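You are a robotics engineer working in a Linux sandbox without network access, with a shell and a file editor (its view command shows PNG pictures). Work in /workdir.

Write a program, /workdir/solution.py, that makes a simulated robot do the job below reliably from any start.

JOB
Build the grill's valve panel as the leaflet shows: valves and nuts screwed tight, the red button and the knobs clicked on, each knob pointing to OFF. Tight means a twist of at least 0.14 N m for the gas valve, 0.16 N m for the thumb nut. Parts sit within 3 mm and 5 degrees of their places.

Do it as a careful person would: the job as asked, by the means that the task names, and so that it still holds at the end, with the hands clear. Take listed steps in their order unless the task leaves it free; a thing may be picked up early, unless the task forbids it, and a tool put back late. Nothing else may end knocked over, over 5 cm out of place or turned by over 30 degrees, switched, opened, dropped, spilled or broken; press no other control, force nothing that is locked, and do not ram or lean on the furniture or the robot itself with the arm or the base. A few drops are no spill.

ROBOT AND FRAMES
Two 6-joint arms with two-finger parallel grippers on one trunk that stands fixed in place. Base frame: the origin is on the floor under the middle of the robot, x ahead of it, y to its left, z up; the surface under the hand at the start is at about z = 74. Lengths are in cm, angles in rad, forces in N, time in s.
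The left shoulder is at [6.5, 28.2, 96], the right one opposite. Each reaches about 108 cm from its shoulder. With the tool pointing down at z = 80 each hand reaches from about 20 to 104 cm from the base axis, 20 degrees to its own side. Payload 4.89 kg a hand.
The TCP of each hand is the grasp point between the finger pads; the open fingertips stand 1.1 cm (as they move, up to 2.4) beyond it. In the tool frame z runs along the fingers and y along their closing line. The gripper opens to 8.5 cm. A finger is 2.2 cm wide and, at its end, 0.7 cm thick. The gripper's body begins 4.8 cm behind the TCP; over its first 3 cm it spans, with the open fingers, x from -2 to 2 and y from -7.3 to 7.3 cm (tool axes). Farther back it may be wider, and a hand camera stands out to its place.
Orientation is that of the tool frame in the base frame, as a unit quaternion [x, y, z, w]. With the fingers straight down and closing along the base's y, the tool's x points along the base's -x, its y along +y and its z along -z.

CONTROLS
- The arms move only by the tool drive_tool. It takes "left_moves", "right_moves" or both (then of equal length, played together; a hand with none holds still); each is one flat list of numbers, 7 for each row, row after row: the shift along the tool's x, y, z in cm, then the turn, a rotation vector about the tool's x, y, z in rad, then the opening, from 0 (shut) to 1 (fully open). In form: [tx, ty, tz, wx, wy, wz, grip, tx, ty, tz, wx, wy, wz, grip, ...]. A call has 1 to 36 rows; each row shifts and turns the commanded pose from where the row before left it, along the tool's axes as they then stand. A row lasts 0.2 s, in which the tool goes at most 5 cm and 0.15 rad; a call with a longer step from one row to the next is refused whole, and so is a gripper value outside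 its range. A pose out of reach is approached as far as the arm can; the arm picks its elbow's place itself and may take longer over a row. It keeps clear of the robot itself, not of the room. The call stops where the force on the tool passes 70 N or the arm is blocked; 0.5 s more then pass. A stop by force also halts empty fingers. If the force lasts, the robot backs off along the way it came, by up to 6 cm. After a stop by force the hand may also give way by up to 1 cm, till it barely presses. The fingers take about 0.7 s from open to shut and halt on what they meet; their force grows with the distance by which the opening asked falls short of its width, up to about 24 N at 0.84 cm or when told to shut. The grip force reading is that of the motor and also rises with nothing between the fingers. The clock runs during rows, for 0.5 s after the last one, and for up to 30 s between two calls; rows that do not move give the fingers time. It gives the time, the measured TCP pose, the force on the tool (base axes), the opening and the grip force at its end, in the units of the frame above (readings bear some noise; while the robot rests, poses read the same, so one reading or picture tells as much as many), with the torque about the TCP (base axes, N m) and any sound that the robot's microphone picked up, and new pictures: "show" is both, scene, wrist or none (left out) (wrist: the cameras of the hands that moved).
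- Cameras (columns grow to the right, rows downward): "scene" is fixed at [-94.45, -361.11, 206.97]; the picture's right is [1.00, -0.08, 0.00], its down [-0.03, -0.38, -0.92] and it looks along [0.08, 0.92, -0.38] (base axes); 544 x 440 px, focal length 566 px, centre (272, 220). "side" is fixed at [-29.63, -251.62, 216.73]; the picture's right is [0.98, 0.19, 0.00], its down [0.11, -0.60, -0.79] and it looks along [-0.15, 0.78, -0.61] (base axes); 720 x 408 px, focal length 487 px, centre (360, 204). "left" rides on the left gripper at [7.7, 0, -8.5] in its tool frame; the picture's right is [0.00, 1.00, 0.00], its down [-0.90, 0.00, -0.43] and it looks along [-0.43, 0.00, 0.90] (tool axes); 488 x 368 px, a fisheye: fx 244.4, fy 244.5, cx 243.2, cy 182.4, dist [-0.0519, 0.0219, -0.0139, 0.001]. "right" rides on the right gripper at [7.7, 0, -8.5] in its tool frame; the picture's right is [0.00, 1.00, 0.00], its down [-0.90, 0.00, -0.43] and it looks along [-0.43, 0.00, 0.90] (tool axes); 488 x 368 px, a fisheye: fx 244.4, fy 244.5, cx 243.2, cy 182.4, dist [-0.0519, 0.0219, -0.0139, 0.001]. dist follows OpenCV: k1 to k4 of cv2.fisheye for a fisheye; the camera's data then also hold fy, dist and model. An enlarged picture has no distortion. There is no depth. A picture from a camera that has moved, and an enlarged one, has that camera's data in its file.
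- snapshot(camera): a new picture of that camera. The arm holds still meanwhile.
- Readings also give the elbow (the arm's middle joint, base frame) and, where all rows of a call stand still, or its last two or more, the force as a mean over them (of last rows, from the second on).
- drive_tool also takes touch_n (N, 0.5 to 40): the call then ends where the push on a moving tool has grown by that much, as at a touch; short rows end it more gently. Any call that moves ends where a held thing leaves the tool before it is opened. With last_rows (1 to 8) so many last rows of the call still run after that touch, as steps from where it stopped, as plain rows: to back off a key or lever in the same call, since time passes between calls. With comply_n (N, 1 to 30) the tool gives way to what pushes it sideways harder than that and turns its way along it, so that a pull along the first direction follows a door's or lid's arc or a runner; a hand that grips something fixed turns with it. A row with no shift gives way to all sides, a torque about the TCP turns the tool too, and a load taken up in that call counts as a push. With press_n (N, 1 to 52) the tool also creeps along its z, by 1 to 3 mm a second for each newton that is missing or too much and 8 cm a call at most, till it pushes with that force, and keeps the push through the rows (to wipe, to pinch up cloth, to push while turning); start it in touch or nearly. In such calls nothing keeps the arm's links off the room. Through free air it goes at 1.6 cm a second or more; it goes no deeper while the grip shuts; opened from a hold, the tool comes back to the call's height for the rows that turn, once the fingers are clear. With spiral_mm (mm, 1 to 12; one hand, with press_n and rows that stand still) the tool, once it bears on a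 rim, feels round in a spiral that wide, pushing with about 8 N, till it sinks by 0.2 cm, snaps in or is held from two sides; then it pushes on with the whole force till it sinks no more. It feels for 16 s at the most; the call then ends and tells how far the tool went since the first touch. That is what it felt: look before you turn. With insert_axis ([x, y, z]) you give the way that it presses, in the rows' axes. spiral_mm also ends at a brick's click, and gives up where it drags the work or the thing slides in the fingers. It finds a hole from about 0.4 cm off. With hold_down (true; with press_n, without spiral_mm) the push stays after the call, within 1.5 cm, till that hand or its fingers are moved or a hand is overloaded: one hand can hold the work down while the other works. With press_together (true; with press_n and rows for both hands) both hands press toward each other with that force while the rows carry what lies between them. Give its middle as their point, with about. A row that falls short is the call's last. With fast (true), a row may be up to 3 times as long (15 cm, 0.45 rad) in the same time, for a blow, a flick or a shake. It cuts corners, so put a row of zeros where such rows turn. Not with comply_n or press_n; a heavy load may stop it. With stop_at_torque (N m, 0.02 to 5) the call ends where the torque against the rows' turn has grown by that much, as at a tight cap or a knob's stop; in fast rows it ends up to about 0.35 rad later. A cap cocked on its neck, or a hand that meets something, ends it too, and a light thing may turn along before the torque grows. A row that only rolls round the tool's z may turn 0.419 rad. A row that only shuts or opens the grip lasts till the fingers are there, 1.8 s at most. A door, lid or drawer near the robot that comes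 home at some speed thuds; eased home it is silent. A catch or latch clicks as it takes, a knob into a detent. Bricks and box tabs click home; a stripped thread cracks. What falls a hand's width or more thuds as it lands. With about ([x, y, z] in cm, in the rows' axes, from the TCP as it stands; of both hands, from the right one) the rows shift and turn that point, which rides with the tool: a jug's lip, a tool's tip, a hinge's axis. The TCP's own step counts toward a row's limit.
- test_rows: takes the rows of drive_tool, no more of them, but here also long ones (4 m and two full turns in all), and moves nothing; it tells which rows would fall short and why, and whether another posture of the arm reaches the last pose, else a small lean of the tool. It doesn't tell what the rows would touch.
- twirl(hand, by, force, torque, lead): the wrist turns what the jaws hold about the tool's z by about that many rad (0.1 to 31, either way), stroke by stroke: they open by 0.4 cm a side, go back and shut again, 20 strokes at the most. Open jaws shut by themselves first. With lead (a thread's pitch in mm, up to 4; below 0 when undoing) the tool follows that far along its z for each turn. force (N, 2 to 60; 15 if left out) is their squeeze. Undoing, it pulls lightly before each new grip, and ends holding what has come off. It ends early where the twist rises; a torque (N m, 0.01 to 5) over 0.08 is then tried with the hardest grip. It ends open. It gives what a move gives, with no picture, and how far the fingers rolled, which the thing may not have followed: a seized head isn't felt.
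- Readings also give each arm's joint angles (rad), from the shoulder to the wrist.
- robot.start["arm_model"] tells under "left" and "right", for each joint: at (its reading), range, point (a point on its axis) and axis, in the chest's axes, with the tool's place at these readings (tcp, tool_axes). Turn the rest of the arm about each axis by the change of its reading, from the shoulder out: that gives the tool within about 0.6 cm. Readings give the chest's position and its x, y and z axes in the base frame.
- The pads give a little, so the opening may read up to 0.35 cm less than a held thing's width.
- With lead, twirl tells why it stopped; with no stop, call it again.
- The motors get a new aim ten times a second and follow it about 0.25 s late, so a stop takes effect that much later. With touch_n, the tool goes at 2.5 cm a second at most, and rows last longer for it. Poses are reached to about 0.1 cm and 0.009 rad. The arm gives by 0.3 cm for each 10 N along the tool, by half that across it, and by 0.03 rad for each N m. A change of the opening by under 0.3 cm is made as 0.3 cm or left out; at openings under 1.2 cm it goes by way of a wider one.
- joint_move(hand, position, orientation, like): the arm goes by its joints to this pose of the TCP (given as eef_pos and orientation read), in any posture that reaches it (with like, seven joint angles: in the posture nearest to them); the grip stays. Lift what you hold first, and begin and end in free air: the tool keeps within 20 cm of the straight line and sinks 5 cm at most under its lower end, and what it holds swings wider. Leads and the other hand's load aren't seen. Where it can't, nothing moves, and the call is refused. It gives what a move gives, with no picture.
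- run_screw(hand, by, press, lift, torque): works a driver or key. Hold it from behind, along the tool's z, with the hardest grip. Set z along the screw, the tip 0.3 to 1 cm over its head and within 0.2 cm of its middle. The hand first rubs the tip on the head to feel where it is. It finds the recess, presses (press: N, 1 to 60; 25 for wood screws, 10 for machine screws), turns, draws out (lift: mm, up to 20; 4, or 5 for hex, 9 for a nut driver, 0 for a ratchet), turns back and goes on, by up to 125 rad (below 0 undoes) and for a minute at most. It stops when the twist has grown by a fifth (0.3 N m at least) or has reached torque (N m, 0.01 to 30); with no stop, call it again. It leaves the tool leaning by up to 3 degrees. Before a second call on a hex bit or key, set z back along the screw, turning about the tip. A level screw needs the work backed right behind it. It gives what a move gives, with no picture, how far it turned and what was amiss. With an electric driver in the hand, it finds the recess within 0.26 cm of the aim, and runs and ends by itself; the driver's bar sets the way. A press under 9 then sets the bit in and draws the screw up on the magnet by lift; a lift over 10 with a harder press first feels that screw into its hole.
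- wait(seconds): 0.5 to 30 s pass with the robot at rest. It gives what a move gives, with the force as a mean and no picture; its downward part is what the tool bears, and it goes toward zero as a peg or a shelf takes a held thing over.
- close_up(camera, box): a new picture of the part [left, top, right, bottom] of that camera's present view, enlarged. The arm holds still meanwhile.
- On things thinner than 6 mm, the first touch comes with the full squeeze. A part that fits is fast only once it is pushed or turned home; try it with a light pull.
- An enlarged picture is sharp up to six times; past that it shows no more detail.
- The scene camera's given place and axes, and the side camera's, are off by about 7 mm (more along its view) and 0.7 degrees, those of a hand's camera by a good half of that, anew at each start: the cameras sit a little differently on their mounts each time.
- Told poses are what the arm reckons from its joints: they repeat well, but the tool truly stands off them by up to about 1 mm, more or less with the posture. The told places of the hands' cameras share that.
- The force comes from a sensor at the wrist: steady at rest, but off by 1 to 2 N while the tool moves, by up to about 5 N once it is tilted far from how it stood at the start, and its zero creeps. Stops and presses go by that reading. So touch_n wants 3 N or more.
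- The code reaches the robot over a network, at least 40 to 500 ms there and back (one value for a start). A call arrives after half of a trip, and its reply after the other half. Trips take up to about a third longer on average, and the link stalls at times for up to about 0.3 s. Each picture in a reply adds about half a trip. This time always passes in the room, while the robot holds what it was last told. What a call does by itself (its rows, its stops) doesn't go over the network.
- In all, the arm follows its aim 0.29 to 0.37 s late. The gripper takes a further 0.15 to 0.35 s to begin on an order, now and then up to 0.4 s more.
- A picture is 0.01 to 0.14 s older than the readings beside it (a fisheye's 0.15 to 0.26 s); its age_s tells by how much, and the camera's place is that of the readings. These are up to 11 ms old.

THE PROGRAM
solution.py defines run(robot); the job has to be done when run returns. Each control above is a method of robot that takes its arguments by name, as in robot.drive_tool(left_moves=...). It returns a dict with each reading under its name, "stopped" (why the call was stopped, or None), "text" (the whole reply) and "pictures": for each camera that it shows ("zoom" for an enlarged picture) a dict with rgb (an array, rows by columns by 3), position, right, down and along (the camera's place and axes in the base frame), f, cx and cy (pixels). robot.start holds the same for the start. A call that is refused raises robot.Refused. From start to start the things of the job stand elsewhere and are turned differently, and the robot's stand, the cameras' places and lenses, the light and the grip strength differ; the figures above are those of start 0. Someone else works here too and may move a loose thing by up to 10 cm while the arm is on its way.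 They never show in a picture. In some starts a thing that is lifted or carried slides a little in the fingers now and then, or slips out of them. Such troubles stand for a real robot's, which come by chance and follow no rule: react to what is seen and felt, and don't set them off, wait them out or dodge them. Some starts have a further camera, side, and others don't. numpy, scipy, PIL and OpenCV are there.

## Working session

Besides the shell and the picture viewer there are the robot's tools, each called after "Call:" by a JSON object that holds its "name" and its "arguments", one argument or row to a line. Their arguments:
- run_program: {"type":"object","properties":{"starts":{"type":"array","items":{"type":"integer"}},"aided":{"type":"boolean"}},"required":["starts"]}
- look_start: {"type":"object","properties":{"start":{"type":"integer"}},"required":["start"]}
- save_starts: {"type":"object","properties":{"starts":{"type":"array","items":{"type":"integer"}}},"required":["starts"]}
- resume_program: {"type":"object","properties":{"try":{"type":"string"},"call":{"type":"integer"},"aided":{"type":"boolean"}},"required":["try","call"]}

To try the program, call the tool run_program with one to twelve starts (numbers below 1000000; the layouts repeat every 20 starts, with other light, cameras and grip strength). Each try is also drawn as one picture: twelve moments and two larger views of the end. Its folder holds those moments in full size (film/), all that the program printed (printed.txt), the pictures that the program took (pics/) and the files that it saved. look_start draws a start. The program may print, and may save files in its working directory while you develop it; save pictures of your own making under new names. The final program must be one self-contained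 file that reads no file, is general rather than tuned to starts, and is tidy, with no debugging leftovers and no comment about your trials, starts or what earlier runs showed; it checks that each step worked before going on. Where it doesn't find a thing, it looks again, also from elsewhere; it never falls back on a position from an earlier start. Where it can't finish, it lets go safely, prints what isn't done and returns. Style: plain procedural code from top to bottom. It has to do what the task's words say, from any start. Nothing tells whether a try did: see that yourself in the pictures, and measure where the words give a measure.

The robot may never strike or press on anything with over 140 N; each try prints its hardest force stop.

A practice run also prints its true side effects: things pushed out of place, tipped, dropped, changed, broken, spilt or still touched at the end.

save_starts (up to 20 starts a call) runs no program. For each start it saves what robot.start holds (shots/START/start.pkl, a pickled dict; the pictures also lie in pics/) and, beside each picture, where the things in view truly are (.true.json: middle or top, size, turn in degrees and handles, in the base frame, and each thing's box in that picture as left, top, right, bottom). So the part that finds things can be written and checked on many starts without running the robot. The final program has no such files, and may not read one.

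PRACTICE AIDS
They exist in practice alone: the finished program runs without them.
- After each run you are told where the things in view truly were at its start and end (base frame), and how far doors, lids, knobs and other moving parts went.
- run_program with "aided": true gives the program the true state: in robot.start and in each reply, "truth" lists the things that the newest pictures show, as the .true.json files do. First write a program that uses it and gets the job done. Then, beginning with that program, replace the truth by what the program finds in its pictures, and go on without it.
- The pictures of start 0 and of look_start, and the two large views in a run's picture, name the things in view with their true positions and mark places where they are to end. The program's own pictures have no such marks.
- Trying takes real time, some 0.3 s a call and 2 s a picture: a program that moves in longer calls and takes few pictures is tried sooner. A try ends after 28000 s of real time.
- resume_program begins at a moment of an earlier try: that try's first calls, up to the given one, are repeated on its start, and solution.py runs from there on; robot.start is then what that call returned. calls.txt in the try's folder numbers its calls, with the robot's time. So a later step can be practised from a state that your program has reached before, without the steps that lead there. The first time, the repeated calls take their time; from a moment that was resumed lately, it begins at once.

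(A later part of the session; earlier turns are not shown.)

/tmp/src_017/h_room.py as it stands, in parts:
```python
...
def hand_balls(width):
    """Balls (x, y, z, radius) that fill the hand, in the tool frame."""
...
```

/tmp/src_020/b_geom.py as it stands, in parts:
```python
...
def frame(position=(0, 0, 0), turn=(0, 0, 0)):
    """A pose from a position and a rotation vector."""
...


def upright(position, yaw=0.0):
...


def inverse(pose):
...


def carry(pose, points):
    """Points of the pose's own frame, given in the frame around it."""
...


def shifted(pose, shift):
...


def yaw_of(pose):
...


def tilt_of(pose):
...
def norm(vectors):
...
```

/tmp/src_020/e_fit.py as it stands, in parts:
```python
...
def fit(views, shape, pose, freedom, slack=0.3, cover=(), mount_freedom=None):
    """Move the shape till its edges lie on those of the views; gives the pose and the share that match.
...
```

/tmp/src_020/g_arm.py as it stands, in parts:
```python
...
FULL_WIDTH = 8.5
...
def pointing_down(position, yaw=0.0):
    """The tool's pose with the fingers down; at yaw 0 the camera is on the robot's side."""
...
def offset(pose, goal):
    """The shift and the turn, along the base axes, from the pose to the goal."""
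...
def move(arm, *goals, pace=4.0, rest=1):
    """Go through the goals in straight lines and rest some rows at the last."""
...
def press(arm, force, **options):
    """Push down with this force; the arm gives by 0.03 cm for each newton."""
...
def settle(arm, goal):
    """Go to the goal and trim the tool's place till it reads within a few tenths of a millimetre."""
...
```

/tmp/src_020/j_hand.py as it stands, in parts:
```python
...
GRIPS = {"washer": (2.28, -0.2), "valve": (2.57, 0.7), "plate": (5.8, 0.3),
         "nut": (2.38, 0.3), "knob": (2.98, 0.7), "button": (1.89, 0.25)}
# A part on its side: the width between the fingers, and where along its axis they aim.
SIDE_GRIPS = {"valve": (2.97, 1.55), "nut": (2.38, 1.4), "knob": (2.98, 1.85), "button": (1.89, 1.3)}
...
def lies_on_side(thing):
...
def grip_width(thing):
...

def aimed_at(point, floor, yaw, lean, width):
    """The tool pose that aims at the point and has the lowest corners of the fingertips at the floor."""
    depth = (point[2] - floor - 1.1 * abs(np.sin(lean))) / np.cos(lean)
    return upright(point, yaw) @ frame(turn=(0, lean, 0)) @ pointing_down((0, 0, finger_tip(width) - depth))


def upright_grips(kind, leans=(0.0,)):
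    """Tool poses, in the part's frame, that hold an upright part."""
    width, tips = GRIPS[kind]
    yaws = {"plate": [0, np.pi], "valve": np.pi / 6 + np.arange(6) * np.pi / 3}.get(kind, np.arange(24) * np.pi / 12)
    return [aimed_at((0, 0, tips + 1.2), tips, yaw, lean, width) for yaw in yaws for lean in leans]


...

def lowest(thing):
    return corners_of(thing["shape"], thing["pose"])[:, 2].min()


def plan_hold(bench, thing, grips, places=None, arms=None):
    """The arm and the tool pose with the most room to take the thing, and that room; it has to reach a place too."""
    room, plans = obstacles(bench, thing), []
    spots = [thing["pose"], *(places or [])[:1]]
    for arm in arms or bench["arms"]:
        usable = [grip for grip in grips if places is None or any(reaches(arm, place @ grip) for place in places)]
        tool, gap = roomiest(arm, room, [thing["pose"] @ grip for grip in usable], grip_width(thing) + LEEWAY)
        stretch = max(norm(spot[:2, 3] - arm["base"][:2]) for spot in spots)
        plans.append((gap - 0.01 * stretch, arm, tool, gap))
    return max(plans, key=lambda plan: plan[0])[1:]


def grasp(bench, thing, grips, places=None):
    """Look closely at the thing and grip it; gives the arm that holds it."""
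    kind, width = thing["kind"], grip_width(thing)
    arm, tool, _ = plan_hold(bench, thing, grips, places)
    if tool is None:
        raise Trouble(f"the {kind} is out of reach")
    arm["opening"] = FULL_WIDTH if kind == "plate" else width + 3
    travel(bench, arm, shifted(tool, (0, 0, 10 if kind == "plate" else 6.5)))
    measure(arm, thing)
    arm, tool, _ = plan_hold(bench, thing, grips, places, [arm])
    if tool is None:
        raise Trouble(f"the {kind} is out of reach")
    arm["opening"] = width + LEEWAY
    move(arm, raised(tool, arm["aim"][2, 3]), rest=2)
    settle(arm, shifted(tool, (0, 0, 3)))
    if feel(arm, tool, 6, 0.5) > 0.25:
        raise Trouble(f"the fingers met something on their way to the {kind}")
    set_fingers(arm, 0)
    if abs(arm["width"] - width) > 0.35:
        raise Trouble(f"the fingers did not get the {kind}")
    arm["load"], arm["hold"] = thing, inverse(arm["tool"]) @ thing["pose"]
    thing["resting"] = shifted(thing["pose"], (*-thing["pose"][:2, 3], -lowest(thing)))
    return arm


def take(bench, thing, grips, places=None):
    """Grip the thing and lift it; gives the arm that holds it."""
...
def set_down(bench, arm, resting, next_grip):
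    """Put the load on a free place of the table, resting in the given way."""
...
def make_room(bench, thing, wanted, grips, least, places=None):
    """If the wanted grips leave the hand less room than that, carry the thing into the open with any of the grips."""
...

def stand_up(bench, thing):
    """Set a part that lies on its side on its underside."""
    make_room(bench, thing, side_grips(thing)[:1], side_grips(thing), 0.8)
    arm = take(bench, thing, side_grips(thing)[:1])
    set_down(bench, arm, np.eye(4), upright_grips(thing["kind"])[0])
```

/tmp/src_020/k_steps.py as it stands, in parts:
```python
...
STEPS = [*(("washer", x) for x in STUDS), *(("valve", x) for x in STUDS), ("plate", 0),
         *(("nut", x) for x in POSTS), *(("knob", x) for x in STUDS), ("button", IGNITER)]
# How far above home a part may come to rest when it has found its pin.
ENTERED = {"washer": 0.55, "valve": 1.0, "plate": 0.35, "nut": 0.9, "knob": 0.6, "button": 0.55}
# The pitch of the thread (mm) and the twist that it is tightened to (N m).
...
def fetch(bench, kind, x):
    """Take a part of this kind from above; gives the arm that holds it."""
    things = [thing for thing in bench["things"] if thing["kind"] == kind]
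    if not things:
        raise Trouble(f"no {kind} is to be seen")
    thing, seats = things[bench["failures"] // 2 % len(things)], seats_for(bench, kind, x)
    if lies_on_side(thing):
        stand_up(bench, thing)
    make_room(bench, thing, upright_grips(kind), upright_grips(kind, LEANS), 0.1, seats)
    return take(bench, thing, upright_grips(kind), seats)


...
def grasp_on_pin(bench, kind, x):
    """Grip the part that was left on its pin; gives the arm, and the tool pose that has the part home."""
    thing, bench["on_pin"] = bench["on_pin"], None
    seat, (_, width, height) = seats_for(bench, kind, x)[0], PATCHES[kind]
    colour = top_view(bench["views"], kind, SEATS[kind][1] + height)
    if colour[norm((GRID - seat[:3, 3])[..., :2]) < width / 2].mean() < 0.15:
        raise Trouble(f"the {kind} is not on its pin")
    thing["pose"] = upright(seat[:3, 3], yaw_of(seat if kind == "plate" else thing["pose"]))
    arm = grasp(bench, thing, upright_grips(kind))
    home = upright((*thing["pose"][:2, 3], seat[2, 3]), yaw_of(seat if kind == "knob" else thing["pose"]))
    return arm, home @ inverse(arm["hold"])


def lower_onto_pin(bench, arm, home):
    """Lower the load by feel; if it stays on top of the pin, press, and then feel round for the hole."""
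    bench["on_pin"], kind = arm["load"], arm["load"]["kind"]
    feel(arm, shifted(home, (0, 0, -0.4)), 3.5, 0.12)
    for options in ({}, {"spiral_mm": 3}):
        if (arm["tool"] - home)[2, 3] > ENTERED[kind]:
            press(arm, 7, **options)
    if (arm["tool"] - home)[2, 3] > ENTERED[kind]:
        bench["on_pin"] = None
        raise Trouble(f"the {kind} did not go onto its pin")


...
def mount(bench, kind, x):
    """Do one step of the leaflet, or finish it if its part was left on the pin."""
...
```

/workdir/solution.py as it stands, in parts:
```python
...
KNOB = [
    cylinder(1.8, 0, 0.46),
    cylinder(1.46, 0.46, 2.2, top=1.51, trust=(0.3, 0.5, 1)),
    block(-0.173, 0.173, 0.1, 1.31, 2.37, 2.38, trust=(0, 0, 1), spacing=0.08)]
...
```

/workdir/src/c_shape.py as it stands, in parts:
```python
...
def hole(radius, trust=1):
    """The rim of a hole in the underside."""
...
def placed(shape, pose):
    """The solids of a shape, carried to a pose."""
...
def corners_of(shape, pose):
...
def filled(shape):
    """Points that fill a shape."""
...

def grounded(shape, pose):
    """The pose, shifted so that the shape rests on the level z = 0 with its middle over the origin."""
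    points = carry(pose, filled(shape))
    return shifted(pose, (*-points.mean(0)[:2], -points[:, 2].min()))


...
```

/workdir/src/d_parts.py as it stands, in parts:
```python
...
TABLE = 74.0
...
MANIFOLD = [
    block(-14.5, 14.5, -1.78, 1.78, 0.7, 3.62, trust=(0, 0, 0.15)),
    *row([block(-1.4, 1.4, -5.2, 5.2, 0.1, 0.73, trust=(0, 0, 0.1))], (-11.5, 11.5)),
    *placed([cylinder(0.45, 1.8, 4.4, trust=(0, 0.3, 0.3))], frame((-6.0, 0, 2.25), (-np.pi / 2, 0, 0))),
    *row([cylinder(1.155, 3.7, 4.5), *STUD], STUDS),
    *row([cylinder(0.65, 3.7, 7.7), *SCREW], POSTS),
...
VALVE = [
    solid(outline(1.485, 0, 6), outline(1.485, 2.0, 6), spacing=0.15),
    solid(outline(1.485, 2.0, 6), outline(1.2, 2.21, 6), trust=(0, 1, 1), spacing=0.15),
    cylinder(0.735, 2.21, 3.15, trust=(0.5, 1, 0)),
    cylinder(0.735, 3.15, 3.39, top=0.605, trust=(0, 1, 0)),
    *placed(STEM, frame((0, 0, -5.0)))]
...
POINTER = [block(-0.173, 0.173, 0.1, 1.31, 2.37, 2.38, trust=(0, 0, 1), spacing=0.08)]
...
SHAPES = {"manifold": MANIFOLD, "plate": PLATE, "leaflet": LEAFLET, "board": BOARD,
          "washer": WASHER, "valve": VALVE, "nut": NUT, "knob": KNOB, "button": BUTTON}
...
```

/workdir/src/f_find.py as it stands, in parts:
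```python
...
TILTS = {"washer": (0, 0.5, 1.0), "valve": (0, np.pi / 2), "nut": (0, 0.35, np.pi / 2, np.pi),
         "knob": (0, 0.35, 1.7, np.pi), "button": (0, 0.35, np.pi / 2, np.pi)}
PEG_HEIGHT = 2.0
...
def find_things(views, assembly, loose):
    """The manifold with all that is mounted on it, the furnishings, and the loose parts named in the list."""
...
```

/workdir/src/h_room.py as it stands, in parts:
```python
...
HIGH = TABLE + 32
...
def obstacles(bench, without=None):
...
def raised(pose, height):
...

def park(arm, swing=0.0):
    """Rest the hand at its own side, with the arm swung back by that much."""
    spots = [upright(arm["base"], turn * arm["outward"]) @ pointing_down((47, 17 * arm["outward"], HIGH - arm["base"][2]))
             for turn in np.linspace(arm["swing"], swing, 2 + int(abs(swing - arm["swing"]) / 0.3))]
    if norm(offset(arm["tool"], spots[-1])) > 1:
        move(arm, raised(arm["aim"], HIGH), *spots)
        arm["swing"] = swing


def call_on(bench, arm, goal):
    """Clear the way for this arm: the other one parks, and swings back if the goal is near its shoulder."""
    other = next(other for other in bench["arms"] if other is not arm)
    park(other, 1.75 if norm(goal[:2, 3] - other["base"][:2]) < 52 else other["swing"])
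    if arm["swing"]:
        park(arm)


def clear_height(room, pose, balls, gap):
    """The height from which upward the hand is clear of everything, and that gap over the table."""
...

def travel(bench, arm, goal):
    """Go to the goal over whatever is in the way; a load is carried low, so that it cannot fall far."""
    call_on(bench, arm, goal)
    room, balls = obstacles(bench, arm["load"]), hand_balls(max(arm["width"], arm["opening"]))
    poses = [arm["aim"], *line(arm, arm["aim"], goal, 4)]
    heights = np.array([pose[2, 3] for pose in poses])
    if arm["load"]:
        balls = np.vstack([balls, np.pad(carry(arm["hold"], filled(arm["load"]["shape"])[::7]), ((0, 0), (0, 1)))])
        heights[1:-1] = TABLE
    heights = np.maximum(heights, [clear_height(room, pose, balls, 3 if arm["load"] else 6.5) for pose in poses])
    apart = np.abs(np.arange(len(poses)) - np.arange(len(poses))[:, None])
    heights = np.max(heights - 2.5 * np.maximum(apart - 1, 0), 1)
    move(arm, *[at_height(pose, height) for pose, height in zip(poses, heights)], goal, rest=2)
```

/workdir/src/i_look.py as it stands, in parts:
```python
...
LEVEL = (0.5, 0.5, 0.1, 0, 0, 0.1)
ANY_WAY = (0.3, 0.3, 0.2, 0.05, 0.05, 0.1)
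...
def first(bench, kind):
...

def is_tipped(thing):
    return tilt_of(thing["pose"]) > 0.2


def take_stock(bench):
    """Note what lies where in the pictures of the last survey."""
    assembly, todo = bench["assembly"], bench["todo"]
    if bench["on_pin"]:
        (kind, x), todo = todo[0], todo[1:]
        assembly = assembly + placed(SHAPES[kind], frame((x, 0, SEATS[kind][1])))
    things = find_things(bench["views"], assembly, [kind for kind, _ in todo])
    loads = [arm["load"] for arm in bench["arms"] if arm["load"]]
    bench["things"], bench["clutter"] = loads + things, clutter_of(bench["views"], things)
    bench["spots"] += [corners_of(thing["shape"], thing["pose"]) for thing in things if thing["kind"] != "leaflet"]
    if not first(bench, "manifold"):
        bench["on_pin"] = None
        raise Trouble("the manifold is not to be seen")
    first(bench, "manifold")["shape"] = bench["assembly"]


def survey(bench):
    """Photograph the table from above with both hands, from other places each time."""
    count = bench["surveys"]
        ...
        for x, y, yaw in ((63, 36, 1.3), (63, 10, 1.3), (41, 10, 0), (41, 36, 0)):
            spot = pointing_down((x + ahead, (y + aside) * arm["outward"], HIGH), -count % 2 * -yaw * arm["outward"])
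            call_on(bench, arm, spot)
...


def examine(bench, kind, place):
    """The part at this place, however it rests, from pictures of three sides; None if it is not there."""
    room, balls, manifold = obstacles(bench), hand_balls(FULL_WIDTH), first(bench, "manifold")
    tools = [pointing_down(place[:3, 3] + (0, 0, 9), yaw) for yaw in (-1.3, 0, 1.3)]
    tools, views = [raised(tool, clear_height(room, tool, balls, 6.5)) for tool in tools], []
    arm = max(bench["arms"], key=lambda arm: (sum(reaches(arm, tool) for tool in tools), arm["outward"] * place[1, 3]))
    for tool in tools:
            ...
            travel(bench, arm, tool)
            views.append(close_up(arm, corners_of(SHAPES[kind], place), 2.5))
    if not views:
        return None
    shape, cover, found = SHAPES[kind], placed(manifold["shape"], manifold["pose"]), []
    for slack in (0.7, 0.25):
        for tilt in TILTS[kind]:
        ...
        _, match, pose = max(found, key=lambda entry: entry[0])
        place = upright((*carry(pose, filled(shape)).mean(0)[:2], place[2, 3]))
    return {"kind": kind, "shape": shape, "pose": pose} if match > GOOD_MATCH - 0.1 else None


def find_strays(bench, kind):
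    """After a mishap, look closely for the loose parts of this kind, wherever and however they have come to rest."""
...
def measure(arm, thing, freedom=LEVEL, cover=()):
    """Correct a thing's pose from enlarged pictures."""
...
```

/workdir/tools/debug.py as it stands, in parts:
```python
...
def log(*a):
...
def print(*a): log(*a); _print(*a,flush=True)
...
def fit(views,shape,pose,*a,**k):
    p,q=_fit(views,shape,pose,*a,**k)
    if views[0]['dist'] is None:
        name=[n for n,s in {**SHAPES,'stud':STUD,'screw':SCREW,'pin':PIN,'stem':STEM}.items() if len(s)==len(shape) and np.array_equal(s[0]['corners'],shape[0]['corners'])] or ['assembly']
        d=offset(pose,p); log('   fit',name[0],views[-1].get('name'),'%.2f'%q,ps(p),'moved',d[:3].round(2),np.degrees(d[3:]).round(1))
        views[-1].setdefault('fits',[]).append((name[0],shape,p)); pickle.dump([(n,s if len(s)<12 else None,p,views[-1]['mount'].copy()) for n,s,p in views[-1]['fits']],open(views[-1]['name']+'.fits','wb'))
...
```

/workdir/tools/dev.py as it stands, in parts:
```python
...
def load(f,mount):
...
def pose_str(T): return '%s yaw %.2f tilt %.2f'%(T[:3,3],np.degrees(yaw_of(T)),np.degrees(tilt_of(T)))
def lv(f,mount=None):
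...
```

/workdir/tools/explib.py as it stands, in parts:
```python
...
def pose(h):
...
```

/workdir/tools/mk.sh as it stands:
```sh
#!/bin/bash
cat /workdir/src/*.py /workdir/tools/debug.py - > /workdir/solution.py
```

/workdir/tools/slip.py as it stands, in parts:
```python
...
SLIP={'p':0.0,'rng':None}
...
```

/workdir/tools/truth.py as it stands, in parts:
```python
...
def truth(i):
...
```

```bash
cd /workdir; python3 - <<'E'
def sub(f,a,b):
    s=open(f).read(); assert s.count(a)==1,(f,a,s.count(a)); open(f,'w').write(s.replace(a,b))
def between(f,a,b,new):
    s=open(f).read(); i=s.index(a); j=s.index(b,i) if b else len(s); open(f,'w').write(s[:i]+new+s[j:])
f='src/h_room.py'
sub(f,'''def travel(''','''def cleared(bench, tool):
    """The tool pose, raised as far as the hand needs to be clear of everything."""
    return raised(tool, clear_height(obstacles(bench), tool, hand_balls(FULL_WIDTH), 0))


def travel(''')
between(f,'def park','def call_on','''def park(arm, swing=0.0):
    """Rest the hand at its own side, with the arm swung back by that much."""
    rest = pointing_down((47, 17 * arm["outward"], HIGH - arm["base"][2]))
    turns = np.linspace(arm["swing"], swing, 2 + int(abs(swing - arm["swing"]) / 0.3))
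    spots = [upright(arm["base"], turn * arm["outward"]) @ rest for turn in turns]
    if norm(offset(arm["tool"], spots[-1])) > 1:
        move(arm, raised(arm["aim"], HIGH), *spots)
        arm["swing"] = swing


''')
f='src/i_look.py'
sub(f,'''    bench["spots"] += [corners_of(thing["shape"], thing["pose"]) for thing in things if thing["kind"] != "leaflet"]
''','')
sub(f,'''    first(bench, "manifold")["shape"] = bench["assembly"]
''','''    first(bench, "manifold")["shape"] = bench["assembly"]
    if not bench["spots"]:
        bench["spots"] = [corners_of(thing["shape"], thing["pose"]) for thing in things if thing["kind"] != "leaflet"]
''')
sub(f,'''    room, balls, manifold = obstacles(bench), hand_balls(FULL_WIDTH), first(bench, "manifold")
    tools = [pointing_down(place[:3, 3] + (0, 0, 9), yaw) for yaw in (-1.3, 0, 1.3)]
    tools, views = [raised(tool, clear_height(room, tool, balls, 6.5)) for tool in tools], []
''','''    tools = [cleared(bench, pointing_down(place[:3, 3] + (0, 0, 9), yaw)) for yaw in (-1.3, 0, 1.3)]
    shape, views = SHAPES[kind], []
''')
sub(f,'''corners_of(SHAPES[kind], place), 2.5))''','''corners_of(shape, place), 2.5))''')
sub(f,'''    shape, cover, found = SHAPES[kind], placed(manifold["shape"], manifold["pose"]), []
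''','''    cover, found = manifold_solids(bench), []
''')
sub(f,'''def is_tipped''','''def manifold_solids(bench):
    return placed(bench["assembly"], first(bench, "manifold")["pose"])


def is_tipped''')
sub(f,'''    return tilt_of(thing["pose"]) > 0.2
''','''    return tilt_of(thing["pose"]) > 0.2


def is_overturned(thing):
    return tilt_of(thing["pose"]) > 2.4
''')
sub(f,'''HIGH), -count % 2 * -yaw * arm["outward"])''','''HIGH), -(count % 2) * yaw * arm["outward"])''')

f='src/j_hand.py'
between(f,'# A part on its side','def aimed_at','''# A tipped part: the width between the fingers, where along its axis they aim, and how far below that they end.
TIPPED_GRIPS = {"washer": (2.28, 0.19, 1.0), "valve": (2.97, 1.55, 1.0), "nut": (2.38, 1.4, 1.0),
                "knob": (2.98, 1.85, 1.0), "button": (1.89, 1.3, 1.0)}
OVERTURNED_GRIPS = {"nut": (2.38, 0, 1.3), "knob": (3.6, 0.28, 1.1), "button": (1.89, 0.9, 0.65)}
LEEWAY = 1.4
# The hand's leans; the first has the camera low, and ends with it high when it has turned a part.
LEANS = (-0.57, -0.3, 0.0, 0.3, 0.57)


def grip_sizes(thing):
    return (OVERTURNED_GRIPS if is_overturned(thing) else TIPPED_GRIPS if is_tipped(thing) else GRIPS)[thing["kind"]]


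''')
between(f,'def upright_grips','def lowest','''def upright_grips(thing, makeshift=False):
    """Tool poses, in the part's frame, that hold it upright; makeshift ones only serve to get it out of a corner."""
    kind, (width, tips) = thing["kind"], GRIPS[thing["kind"]]
    if abs(lowest(thing) - TABLE - PEG_HEIGHT) > 0.3:
        tips = max(tips, 0.06)
    yaws = {"plate": [0, np.pi], "valve": np.pi / 6 + np.arange(6) * np.pi / 3}.get(kind, np.arange(24) * np.pi / 12)
    leans = LEANS if makeshift and kind != "washer" else [0]
    shifts = (0, -0.6, 0.6) if makeshift and kind == "washer" else [0]
    return [aimed_at((0, 0, tips + 1.2), tips, yaw, lean, width) @ frame((shift, 0, 0))
            for shift in shifts for yaw in yaws for lean in leans]


def tipped_grips(thing, makeshift=False):
    """Tool poses, in the part's frame, with which a tipped part can be turned toward upright, or makeshift ones."""
    pose, (width, along, depth) = thing["pose"], grip_sizes(thing)
    point, yaw = carry(pose, (0, 0, along)), np.arctan2(*-pose[1::-1, 2])
    turns = np.arange(12) * np.pi / 6 if is_overturned(thing) else (0, np.pi) if makeshift else [0]
    leans = LEANS if makeshift else [max(LEANS[0], -tilt_of(pose) / 2)]
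    floor = max(lowest(thing) + 0.12, point[2] - depth)
    return [inverse(pose) @ aimed_at(point, floor, yaw + turn, lean, width) for turn in turns for lean in leans]


''')
sub(f,'grip_width(thing) + LEEWAY)','grip_sizes(thing)[0] + LEEWAY)')
sub(f,'thing["kind"], grip_width(thing)','thing["kind"], grip_sizes(thing)[0]')
sub(f,'''    travel(bench, arm, shifted(tool, (0, 0, 10 if kind == "plate" else 6.5)))
    measure(arm, thing)
''','''    travel(bench, arm, cleared(bench, shifted(tool, (0, 0, 10 if kind == "plate" else 6.5))))
    measure(arm, thing, ANY_WAY if kind == "plate" and bench["failures"] else LEVEL, manifold_solids(bench))
''')
sub(f,'''    move(arm, raised(tool, arm["aim"][2, 3]), rest=2)
    settle(arm, shifted(tool, (0, 0, 3)))
''','''    settle(arm, raised(tool, arm["aim"][2, 3]))
''')
sub(f,'''shifted(thing["pose"], (*-thing["pose"][:2, 3], -lowest(thing)))''','''grounded(thing["shape"], thing["pose"])''')
between(f,'def stand_up',None,'''def turn_up(bench, thing):
    """Lay an overturned part on its side, or set a tipped one on its underside."""
    make_room(bench, thing, tipped_grips(thing), tipped_grips(thing, True), 0.8)
    arm = take(bench, thing, tipped_grips(thing))
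    if is_overturned(thing):
        turn = arm["tool"][:3, 1] * (np.pi - TILTS[thing["kind"]][-2])
        lying = grounded(thing["shape"], frame(turn=turn) @ thing["pose"])
        set_down(bench, arm, lying, tipped_grips({**thing, "pose": lying})[0])
    else:
        set_down(bench, arm, np.eye(4), upright_grips(thing)[0])


''')
f='src/k_steps.py'
sub(f,'''    if lies_on_side(thing):
        stand_up(bench, thing)
    make_room(bench, thing, upright_grips(kind), upright_grips(kind, LEANS), 0.1, seats)
    return take(bench, thing, upright_grips(kind), seats)
''','''    for needed in (is_overturned, is_tipped):
        if needed(thing):
            turn_up(bench, thing)
    make_room(bench, thing, upright_grips(thing), upright_grips(thing, True), 0.1, seats)
    return take(bench, thing, upright_grips(thing), seats)
''')
sub(f,'arm = grasp(bench, thing, upright_grips(kind))','arm = grasp(bench, thing, upright_grips(thing))')
sub(f,'''    for options in ({}, {"spiral_mm": 3}):
        if (arm["tool"] - home)[2, 3] > ENTERED[kind]:
            press(arm, 7, **options)
''','''    press(arm, 7)
    if (arm["tool"] - home)[2, 3] > ENTERED[kind]:
        press(arm, 7, spiral_mm=3)
''')
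sub(f,'"""Lower the load by feel; if it stays on top of the pin, press, and then feel round for the hole."""','"""Lower the load by feel and press lightly; if it stays on top of the pin, feel round for the hole."""')
sub(f,'"button": 0.55}','"button": 0.6}')
sub(f,'''                take_stock(bench)
            mount(bench, *bench["todo"][0])
''','''                take_stock(bench)
            kind, x = bench["todo"][0]
            if bench["failures"] and kind != "plate" and not bench["on_pin"]:
                find_strays(bench, kind)
            mount(bench, kind, x)
''')
E
cat > /tmp/regress.py <<'E'
exec(open('/workdir/tools/dev.py').read())
import re
NAMES={'control knob':'knob','gas valve':'valve','sealing washer':'washer','spark button':'button','thumb nut':'nut','fascia plate':'plate','gas manifold':'manifold','peg board':'board','leaflet':'leaflet'}
TR={}
for l in open('view/truth.txt'):
    if l.startswith('=='): cur=TR.setdefault(int(l.split()[1]),[])
    elif m:=re.match(r'\s+(.*?) \[(.*?)\] \[.*?\] (\S+) (\S+)',l):
        if m[1] in NAMES: cur.append((NAMES[m[1]],np.array(m[2].split(','),float),float(m[3])))
def one(d):
    st=int(d.split('start')[1]); 
    if st not in TR: return d+' no truth'
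    mounts=[lv(f)['mount'] for f in sorted(glob.glob(d+'/p0[23]*.pkl'))]
    views=[lv(d+'/p%03d.pkl'%i) for i in range(1,9)]
    things=find_things(views,MANIFOLD,[k for k,_ in STEPS]); txt=d[5:]+' '; worst={}
    for k,c,y in TR[st]:
        if k=='leaflet': continue
        ds=[norm(carry(t['pose'],(0,0,2.4 if k=='valve' else 0))[:2]-c[:2]) for t in things if t['kind']==k] or [99]
        worst[k]=max(worst.get(k,0),min(ds))
    return txt+' '.join('%s %.1f/%.2f/%.2f'%(k[:3],e,min([t['match'] for t in things if t['kind']==k] or [0]),min([t['score'] for t in things if t['kind']==k] or [0])) for k,e in worst.items())
from multiprocessing import Pool
for r in Pool(2).imap(one,sorted(glob.glob('runs/01[79]_*')+glob.glob('runs/020_*'))): print(r)
E
time OMP_NUM_THREADS=1 python3 /tmp/regress.py
```

```text
017_start10 kno 0.8/0.83/0.80 pla 0.8/0.64/0.86 man 0.7/0.57/0.71 val 1.2/0.58/0.61 boa 0.2/0.77/0.86 was 0.5/0.60/0.74 but 0.8/0.82/0.88 nut 0.8/0.80/0.89
017_start11 kno 0.7/0.79/0.82 pla 0.2/0.86/0.88 man 0.4/0.66/0.76 val 1.3/0.57/0.77 boa 0.2/0.83/0.97 was 0.3/0.76/0.92 but 0.8/0.81/0.87 nut 0.9/0.69/0.61
017_start12 kno 0.4/0.76/0.77 pla 0.4/0.85/0.86 man 0.5/0.62/0.71 val 1.7/0.58/0.81 boa 0.3/0.81/0.92 was 0.6/0.65/0.83 but 0.2/0.75/0.88 nut 0.4/0.86/0.90
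017_start13 kno 0.5/0.68/0.69 pla 0.6/0.62/0.86 man 0.5/0.55/0.70 val 0.8/0.62/0.68 boa 0.7/0.83/0.91 was 0.7/0.74/0.88 but 0.5/0.82/0.88 nut 0.5/0.86/0.90
017_start14 kno 0.6/0.82/0.73 pla 0.2/0.67/0.84 man 0.5/0.55/0.68 val 1.8/0.62/0.88 boa 0.4/0.84/0.95 was 0.5/0.68/0.84 but 0.5/0.78/0.82 nut 0.6/0.78/0.81
017_start2 kno 0.6/0.82/0.73 pla 0.3/0.56/0.86 man 0.5/0.53/0.65 val 1.3/0.59/0.68 boa 0.4/0.85/0.95 was 0.5/0.77/0.89 but 0.5/0.77/0.87 nut 0.6/0.87/0.90
017_start3 kno 0.3/0.85/0.79 pla 0.5/0.84/0.86 man 0.6/0.68/0.63 val 1.3/0.55/0.69 boa 0.6/0.83/0.97 was 0.6/0.70/0.91 but 0.5/0.59/0.75 nut 0.2/0.88/0.76
017_start5 kno 0.2/0.83/0.75 pla 0.1/0.60/0.87 man 0.3/0.58/0.69 val 1.6/0.52/0.89 was 0.5/0.68/0.86 but 0.1/0.81/0.91 nut 0.2/0.80/0.76
017_start6 kno 0.7/0.84/0.81 pla 0.6/0.59/0.82 man 0.4/0.57/0.58 val 1.1/0.55/0.57 boa 0.6/0.83/0.93 was 0.6/0.72/0.87 but 0.7/0.84/0.85 nut 0.7/0.84/0.82
017_start7 kno 0.6/0.64/0.69 pla 0.7/0.63/0.79 man 0.5/0.55/0.59 val 1.8/0.58/0.58 boa 0.4/0.84/0.88 was 1.1/0.65/0.80 but 0.7/0.83/0.77 nut 0.6/0.84/0.82
017_start8 kno 1.0/0.82/0.72 pla 0.3/0.58/0.81 man 0.4/0.51/0.69 val 1.7/0.56/0.90 boa 0.4/0.80/0.95 was 0.5/0.69/0.91 but 0.4/0.61/0.80 nut 1.0/0.87/0.87
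017_start9 kno 0.2/0.82/0.78 pla 0.4/0.77/0.86 man 0.2/0.68/0.61 val 1.7/0.57/0.62 boa 0.5/0.83/0.87 was 0.5/0.65/0.84 but 0.2/0.79/0.88 nut 0.3/0.80/0.88
019_start1 kno 0.3/0.81/0.78 pla 0.6/0.73/0.89 man 0.3/0.65/0.75 val 1.4/0.55/0.94 boa 0.6/0.83/0.97 was 0.6/0.74/0.92 but 0.2/0.82/0.84 nut 0.3/0.88/0.90
019_start10 kno 0.8/0.82/0.80 pla 0.7/0.65/0.86 man 0.7/0.57/0.71 val 1.3/0.58/0.62 boa 0.2/0.77/0.86 was 0.6/0.61/0.73 but 0.8/0.82/0.89 nut 0.8/0.78/0.88
019_start15 kno 0.6/0.75/0.69 pla 0.6/0.81/0.85 man 0.5/0.64/0.58 val 1.6/0.60/0.49 boa 0.1/0.82/0.89 was 0.5/0.63/0.81 but 0.6/0.70/0.79 nut 0.8/0.76/0.83
019_start16 kno 0.3/0.75/0.80 pla 0.4/0.83/0.91 man 0.3/0.64/0.74 val 1.1/0.53/0.85 boa 0.4/0.79/0.95 was 0.4/0.71/0.90 but 0.4/0.77/0.88 nut 0.3/0.80/0.88
019_start17 kno 0.3/0.84/0.80 pla 0.3/0.78/0.89 man 0.2/0.64/0.66 val 1.1/0.55/0.75 boa 0.4/0.84/0.95 was 0.5/0.76/0.84 but 0.2/0.83/0.90 nut 0.2/0.86/0.92
019_start18 kno 0.4/0.82/0.77 pla 0.2/0.78/0.87 man 0.2/0.70/0.68 val 1.6/0.59/0.69 boa 0.2/0.78/0.90 was 0.3/0.69/0.87 but 0.2/0.78/0.87 nut 0.3/0.82/0.91
019_start19 kno 0.3/0.79/0.73 pla 0.5/0.83/0.85 man 0.2/0.63/0.72 val 1.4/0.56/0.76 boa 0.2/0.69/0.92 was 0.3/0.69/0.86 but 0.3/0.79/0.86 nut 0.3/0.77/0.59
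runs/019_start22 no truth
runs/019_start23 no truth
runs/019_start28 no truth
019_start6 kno 0.7/0.84/0.81 pla 0.6/0.60/0.82 man 0.4/0.57/0.58 val 1.0/0.56/0.58 boa 0.5/0.83/0.93 was 0.6/0.75/0.87 but 0.7/0.83/0.84 nut 0.7/0.84/0.84
020_start0 kno 0.8/0.84/0.77 pla 0.6/0.77/0.87 man 0.5/0.68/0.69 val 1.9/0.60/0.67 boa 0.6/0.81/0.91 was 0.8/0.75/0.86 but 0.6/0.83/0.93 nut 0.7/0.76/0.88
020_start1 kno 0.3/0.80/0.76 pla 0.6/0.74/0.89 man 0.6/0.64/0.75 val 1.6/0.56/0.94 boa 0.6/0.84/0.97 was 0.7/0.72/0.92 but 0.2/0.82/0.84 nut 0.3/0.88/0.92
020_start12 kno 0.4/0.77/0.77 pla 0.4/0.85/0.86 man 0.5/0.59/0.71 val 1.7/0.58/0.82 boa 0.3/0.81/0.92 was 0.6/0.64/0.82 but 0.2/0.74/0.88 nut 0.4/0.86/0.90
020_start13 kno 0.5/0.68/0.65 pla 0.6/0.61/0.85 man 0.5/0.56/0.71 val 0.8/0.63/0.68 boa 0.7/0.83/0.91 was 0.7/0.74/0.87 but 0.5/0.82/0.88 nut 0.5/0.85/0.92
020_start14 kno 0.6/0.82/0.74 pla 0.2/0.67/0.84 man 0.5/0.57/0.68 val 1.8/0.60/0.87 boa 0.4/0.84/0.95 was 0.5/0.70/0.84 but 0.5/0.79/0.83 nut 0.6/0.78/0.85
020_start4 kno 0.2/0.84/0.80 pla 0.3/0.75/0.87 man 0.3/0.68/0.68 val 2.2/0.57/0.64 boa 0.9/0.81/0.92 was 0.9/0.56/0.82 but 0.3/0.82/0.89 nut 0.2/0.86/0.96
020_start7 kno 0.6/0.65/0.69 pla 0.7/0.63/0.79 man 0.4/0.55/0.59 val 1.7/0.57/0.60 boa 0.4/0.83/0.89 was 1.0/0.69/0.81 but 0.7/0.84/0.77 nut 0.6/0.84/0.79
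020_start9 kno 0.2/0.82/0.76 pla 0.4/0.77/0.86 man 0.2/0.67/0.61 val 1.7/0.57/0.62 boa 0.5/0.83/0.88 was 0.5/0.69/0.83 but 0.2/0.78/0.85 nut 0.3/0.80/0.86
real	2m49.516s
user	5m20.374s
sys	0m7.270s
```

```bash
cd /workdir; grep -m14 -E "^   (valve|plate|manifold)" runs/020_start0/log.txt | head -12; cat > /tmp/r2.py <<'E'
exec(open('/workdir/tools/dev.py').read())
views=[lv('runs/020_start0/p%03d.pkl'%i) for i in range(1,9)]
for t in find_things(views,MANIFOLD,[k for k,_ in STEPS]):
    if t['kind']=='valve': print(pose_str(t['pose']),t['match'],carry(t['pose'],(0,0,2.4)))
print(grounded(VALVE,frame(turn=(0,np.pi/2,0))))
E
python3 /tmp/r2.py; grep -A17 "== 0 " view/truth.txt | grep valve; grep -m3 "fit valve" runs/020_start0/log.txt
```

```text
   manifold [53.33 -5.52 73.47] y98.6 t0.0 0.68 0.69
   plate [39.81 -5.11 73.4 ] y-86.5 t0.0 0.77 0.87
   valve [48.58 33.11 75.06] y-176.5 t90.0 0.78 0.72
   valve [35.66 22.35 75.2 ] y-28.5 t90.0 0.80 0.70
   valve [49.58 27.94 75.13] y-81.1 t90.0 0.77 0.67
   manifold [52.72 -5.67 73.84] y98.9 t0.0 0.71 0.71
   plate [39.16 -5.23 73.77] y-86.3 t0.0 0.83 0.88
   valve [48.02 32.73 75.09] y-176.8 t90.0 0.78 0.75
   valve [35.13 21.95 75.21] y-27.6 t90.0 0.80 0.73
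   valve [49.08 27.58 75.18] y-81.5 t90.0 0.77 0.67
   manifold [52.74 -5.69 73.84] y98.9 t0.0 0.71 0.53
   plate [39.16 -5.21 73.76] y-86.4 t0.0 0.83 0.89
[49.708 26.788 73.975] yaw 55.44 tilt 0.00 0.6574729023765302 [49.708 26.788 76.375]
[47.432 33.035 74.031] yaw 45.63 tilt 0.00 0.6031885705460199 [47.432 33.035 76.431]
[36.726 21.821 73.975] yaw 18.37 tilt 0.00 0.6170884077009281 [36.726 21.821 76.375]
[[ 0.     0.     1.    -2.363]
 [ 0.     1.     0.    -0.   ]
 [-1.     0.     0.     1.286]
 [ 0.     0.     0.     1.   ]]
    gas valve [49.5, 25.0, 75.3] [2.6, 3.0, 4.8] 99.0 90 [74.0, 76.6] 
    gas valve [45.6, 32.5, 75.3] [2.6, 3.0, 4.8] 3.0 90 [74.0, 76.6] 
    gas valve [37.4, 20.7, 75.3] [2.6, 3.0, 4.8] 151.0 90 [74.0, 76.6] 
   fit valve p028 0.81 [47.9  32.73 75.15] y-177.2 t90.0 moved [-0.12 -0.    0.06] [ 0.  -0.  -0.5]
   fit valve p029 0.87 [45.61 33.66 75.89] y-149.7 t0.4 moved [ 0.06  0.14 -0.12] [ 0.2 -0.1  0.2]
   fit valve p029 0.87 [45.61 33.65 75.9 ] y-149.7 t0.2 moved [-0.   -0.01  0.01] [0.  0.  0.3]
```

```bash
cd /workdir; python3 - <<'E'
def sub(f,a,b):
    s=open(f).read(); assert s.count(a)==1,(f,a,s.count(a)); open(f,'w').write(s.replace(a,b))
sub('src/c_shape.py','''def grounded''','''def middle_of(shape, pose):
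    volumes = [np.prod(np.ptp(part["corners"], axis=0)) for part in shape]
    return carry(pose, np.average([part["corners"].mean(0) for part in shape], 0, volumes))


def grounded''')
sub('src/c_shape.py','''    points = carry(pose, filled(shape))
    return shifted(pose, (*-points.mean(0)[:2], -points[:, 2].min()))
''','''    return shifted(pose, (*-middle_of(shape, pose)[:2], -corners_of(shape, pose)[:, 2].min()))
''')
sub('src/i_look.py','carry(pose, filled(shape)).mean(0)[:2]','middle_of(shape, pose)[:2]')
E
python3 /tmp/r2.py; time OMP_NUM_THREADS=1 python3 /tmp/regress.py | sed 's/kno.*val/val/; s/boa.*//'| paste - - - -
cat > /tmp/r3.py <<'E'
# refit the logged close-ups of upright nuts, knobs and buttons with the new shapes
exec(open('/workdir/tools/dev.py').read())
import collections
R=collections.defaultdict(list)
for f in sorted(glob.glob('runs/019_*/p*.fits')):
    F=pickle.load(open(f,'rb'))
    for kind in ('nut','knob','button'):
        L=[x for x in F if x[0]==kind]
        if not L: continue
        n,s,p,m=L[-1]; v=lv(f[:-4]+'pkl',m); new=SHAPES[kind]+(POINTER if kind=='knob' else [])
        a,ma=fit([v],s,p,ANY_WAY,0.25); b,mb=fit([v],new,p,ANY_WAY,0.25)
        c,_=fit([v],s,p,LEVEL,0.1); d,_=fit([v],new,p,LEVEL,0.1)
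        R[kind].append([ma,mb,np.degrees(tilt_of(a)),np.degrees(tilt_of(b)),*(d-c)[:3,3],norm((d-c)[:2,3]),np.degrees(abs(yaw_of(inverse(c)@d)))])
for k,r in R.items():
    print(k,len(r)); print(np.percentile(r,[0,5,50,95,100],axis=0))
E
python3 /tmp/r3.py
```

```text
[48.575 33.097 75.059] yaw -177.15 tilt 90.00 0.7787369605008743 [46.178 32.977 75.059]
[35.66  22.354 75.2  ] yaw -28.49 tilt 90.00 0.799486795098338 [37.769 21.21  75.2  ]
[49.582 27.942 75.13 ] yaw -81.13 tilt 90.00 0.7665492108599905 [49.952 25.571 75.13 ]
[[ 0.     0.     1.    -1.395]
 [ 0.     1.     0.     0.   ]
 [-1.     0.     0.     1.286]
 [ 0.     0.     0.     1.   ]]
017_start10 val 0.3/0.67/0.61 	017_start11 val 0.3/0.74/0.77 	017_start12 val 0.6/0.74/0.81 	017_start13 val 0.7/0.76/0.68 
017_start14 val 0.4/0.73/0.88 	017_start2 val 0.5/0.77/0.68 	017_start3 val 0.6/0.73/0.69 	017_start5 val 0.4/0.67/0.89 was 0.5/0.68/0.86 but 0.1/0.81/0.91 nut 0.2/0.80/0.76
017_start6 val 0.6/0.77/0.57 	017_start7 val 0.6/0.78/0.58 	017_start8 val 0.4/0.72/0.90 	017_start9 val 0.5/0.76/0.62 
019_start1 val 0.6/0.75/0.94 	019_start10 val 0.3/0.67/0.62 	019_start15 val 0.3/0.73/0.49 	019_start16 val 0.3/0.74/0.85 
019_start17 val 0.5/0.73/0.75 	019_start18 val 0.2/0.77/0.69 	019_start19 val 0.3/0.76/0.76 	runs/019_start22 no truth
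runs/019_start23 no truth	runs/019_start28 no truth	019_start6 val 0.7/0.74/0.58 	020_start0 val 0.7/0.77/0.67 
020_start1 val 0.6/0.74/0.94 	020_start12 val 0.6/0.72/0.82 	020_start13 val 0.7/0.76/0.68 	020_start14 val 0.4/0.74/0.87 
020_start4 val 0.8/0.73/0.64 	020_start7 val 0.6/0.78/0.60 	020_start9 val 0.5/0.76/0.62 	
nut 68
[[0.753 0.753 0.125 0.125 0.    0.    0.    0.    0.   ]
 [0.782 0.782 0.221 0.221 0.    0.    0.    0.    0.   ]
 [0.809 0.809 0.699 0.699 0.    0.    0.    0.    0.   ]
 [0.843 0.843 1.285 1.285 0.    0.    0.    0.    0.   ]
 [0.854 0.854 1.861 1.861 0.    0.    0.    0.    0.   ]]
knob 102
[[0.184 0.184 0.05  0.05  0.    0.    0.    0.    0.   ]
 [0.786 0.786 0.062 0.062 0.    0.    0.    0.    0.   ]
 [0.824 0.824 0.192 0.192 0.    0.    0.    0.    0.   ]
 [0.845 0.845 0.465 0.465 0.    0.    0.    0.    0.   ]
 [0.854 0.854 0.667 0.667 0.    0.    0.    0.    0.   ]]
button 34
[[ 0.795  0.73   0.032  0.041 -0.01  -0.006  0.002  0.002  0.001]
 [ 0.83   0.733  0.042  0.072 -0.007 -0.005  0.003  0.002  0.004]
 [ 0.851  0.754  0.176  0.193 -0.003 -0.002  0.006  0.004  0.039]
 [ 0.882  0.781  0.508  0.58  -0.001  0.004  0.015  0.008  0.178]
 [ 0.888  0.793  0.741  0.739  0.     0.006  0.017  0.01   0.255]]
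real	2m38.933s
user	5m7.940s
sys	0m6.903s
```

```bash
cd /workdir; cat >> tools/slip.py <<'E'
NAMES={'control knob':'knob','gas valve':'valve','sealing washer':'washer','spark button':'button','thumb nut':'nut','fascia plate':'plate'}
TRUTH=[]
_examine,_run=examine,run
def examine(bench,kind,place):
    t=_examine(bench,kind,place)
    near=[(o['centre'],o['tilt']) for o in TRUTH if NAMES.get(o['name'])==kind and norm(np.subtract(o['centre'],place[:3,3])[:2])<2.5]
    log('>> examine',kind,place[:3,3].round(1),'->',t and (middle_of(t['shape'],t['pose']).round(1),round(np.degrees(tilt_of(t['pose'])))),'truth',near)
    return t
class Spy:
    def __init__(s,r): s.r=r
    def __getattr__(s,n): return getattr(s.r,n)
    def close_up(s,**k):
        r=s.r.close_up(**k); t=r.get('truth') or []; TRUTH[:]=t['things'] if isinstance(t,dict) else t; return r
def run(robot):
    SLIP['rng']=np.random.default_rng(int(robot.start['left_eef_pos'][0]*100)+SLIP.get('seed',0)); _run(Spy(robot))
E
python3 - <<'E'
s=open('/workdir/tools/debug.py').read()
s=s.replace("if views[0]['dist'] is None:","if views[0]['dist'] is None and len(views)!=3:")
s=s.replace("or ['assembly']","or ['knob' if len(shape)==5 and shape[:4]==KNOB else 'assembly']") if 0 else s
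s=s.replace("{**SHAPES,'stud'","{**SHAPES,'knob ':KNOB+POINTER,'stud'").replace("name[0],views[-1].get('name')","name[0].strip(),views[-1].get('name')")
open('/workdir/tools/debug.py','w').write(s)
E
(cat tools/slip.py; echo "SLIP.update(p=0.33,seed=1)") | tools/mk.sh; python3 -c "import ast;ast.parse(open('solution.py').read())"
```

```text
(no output)
```

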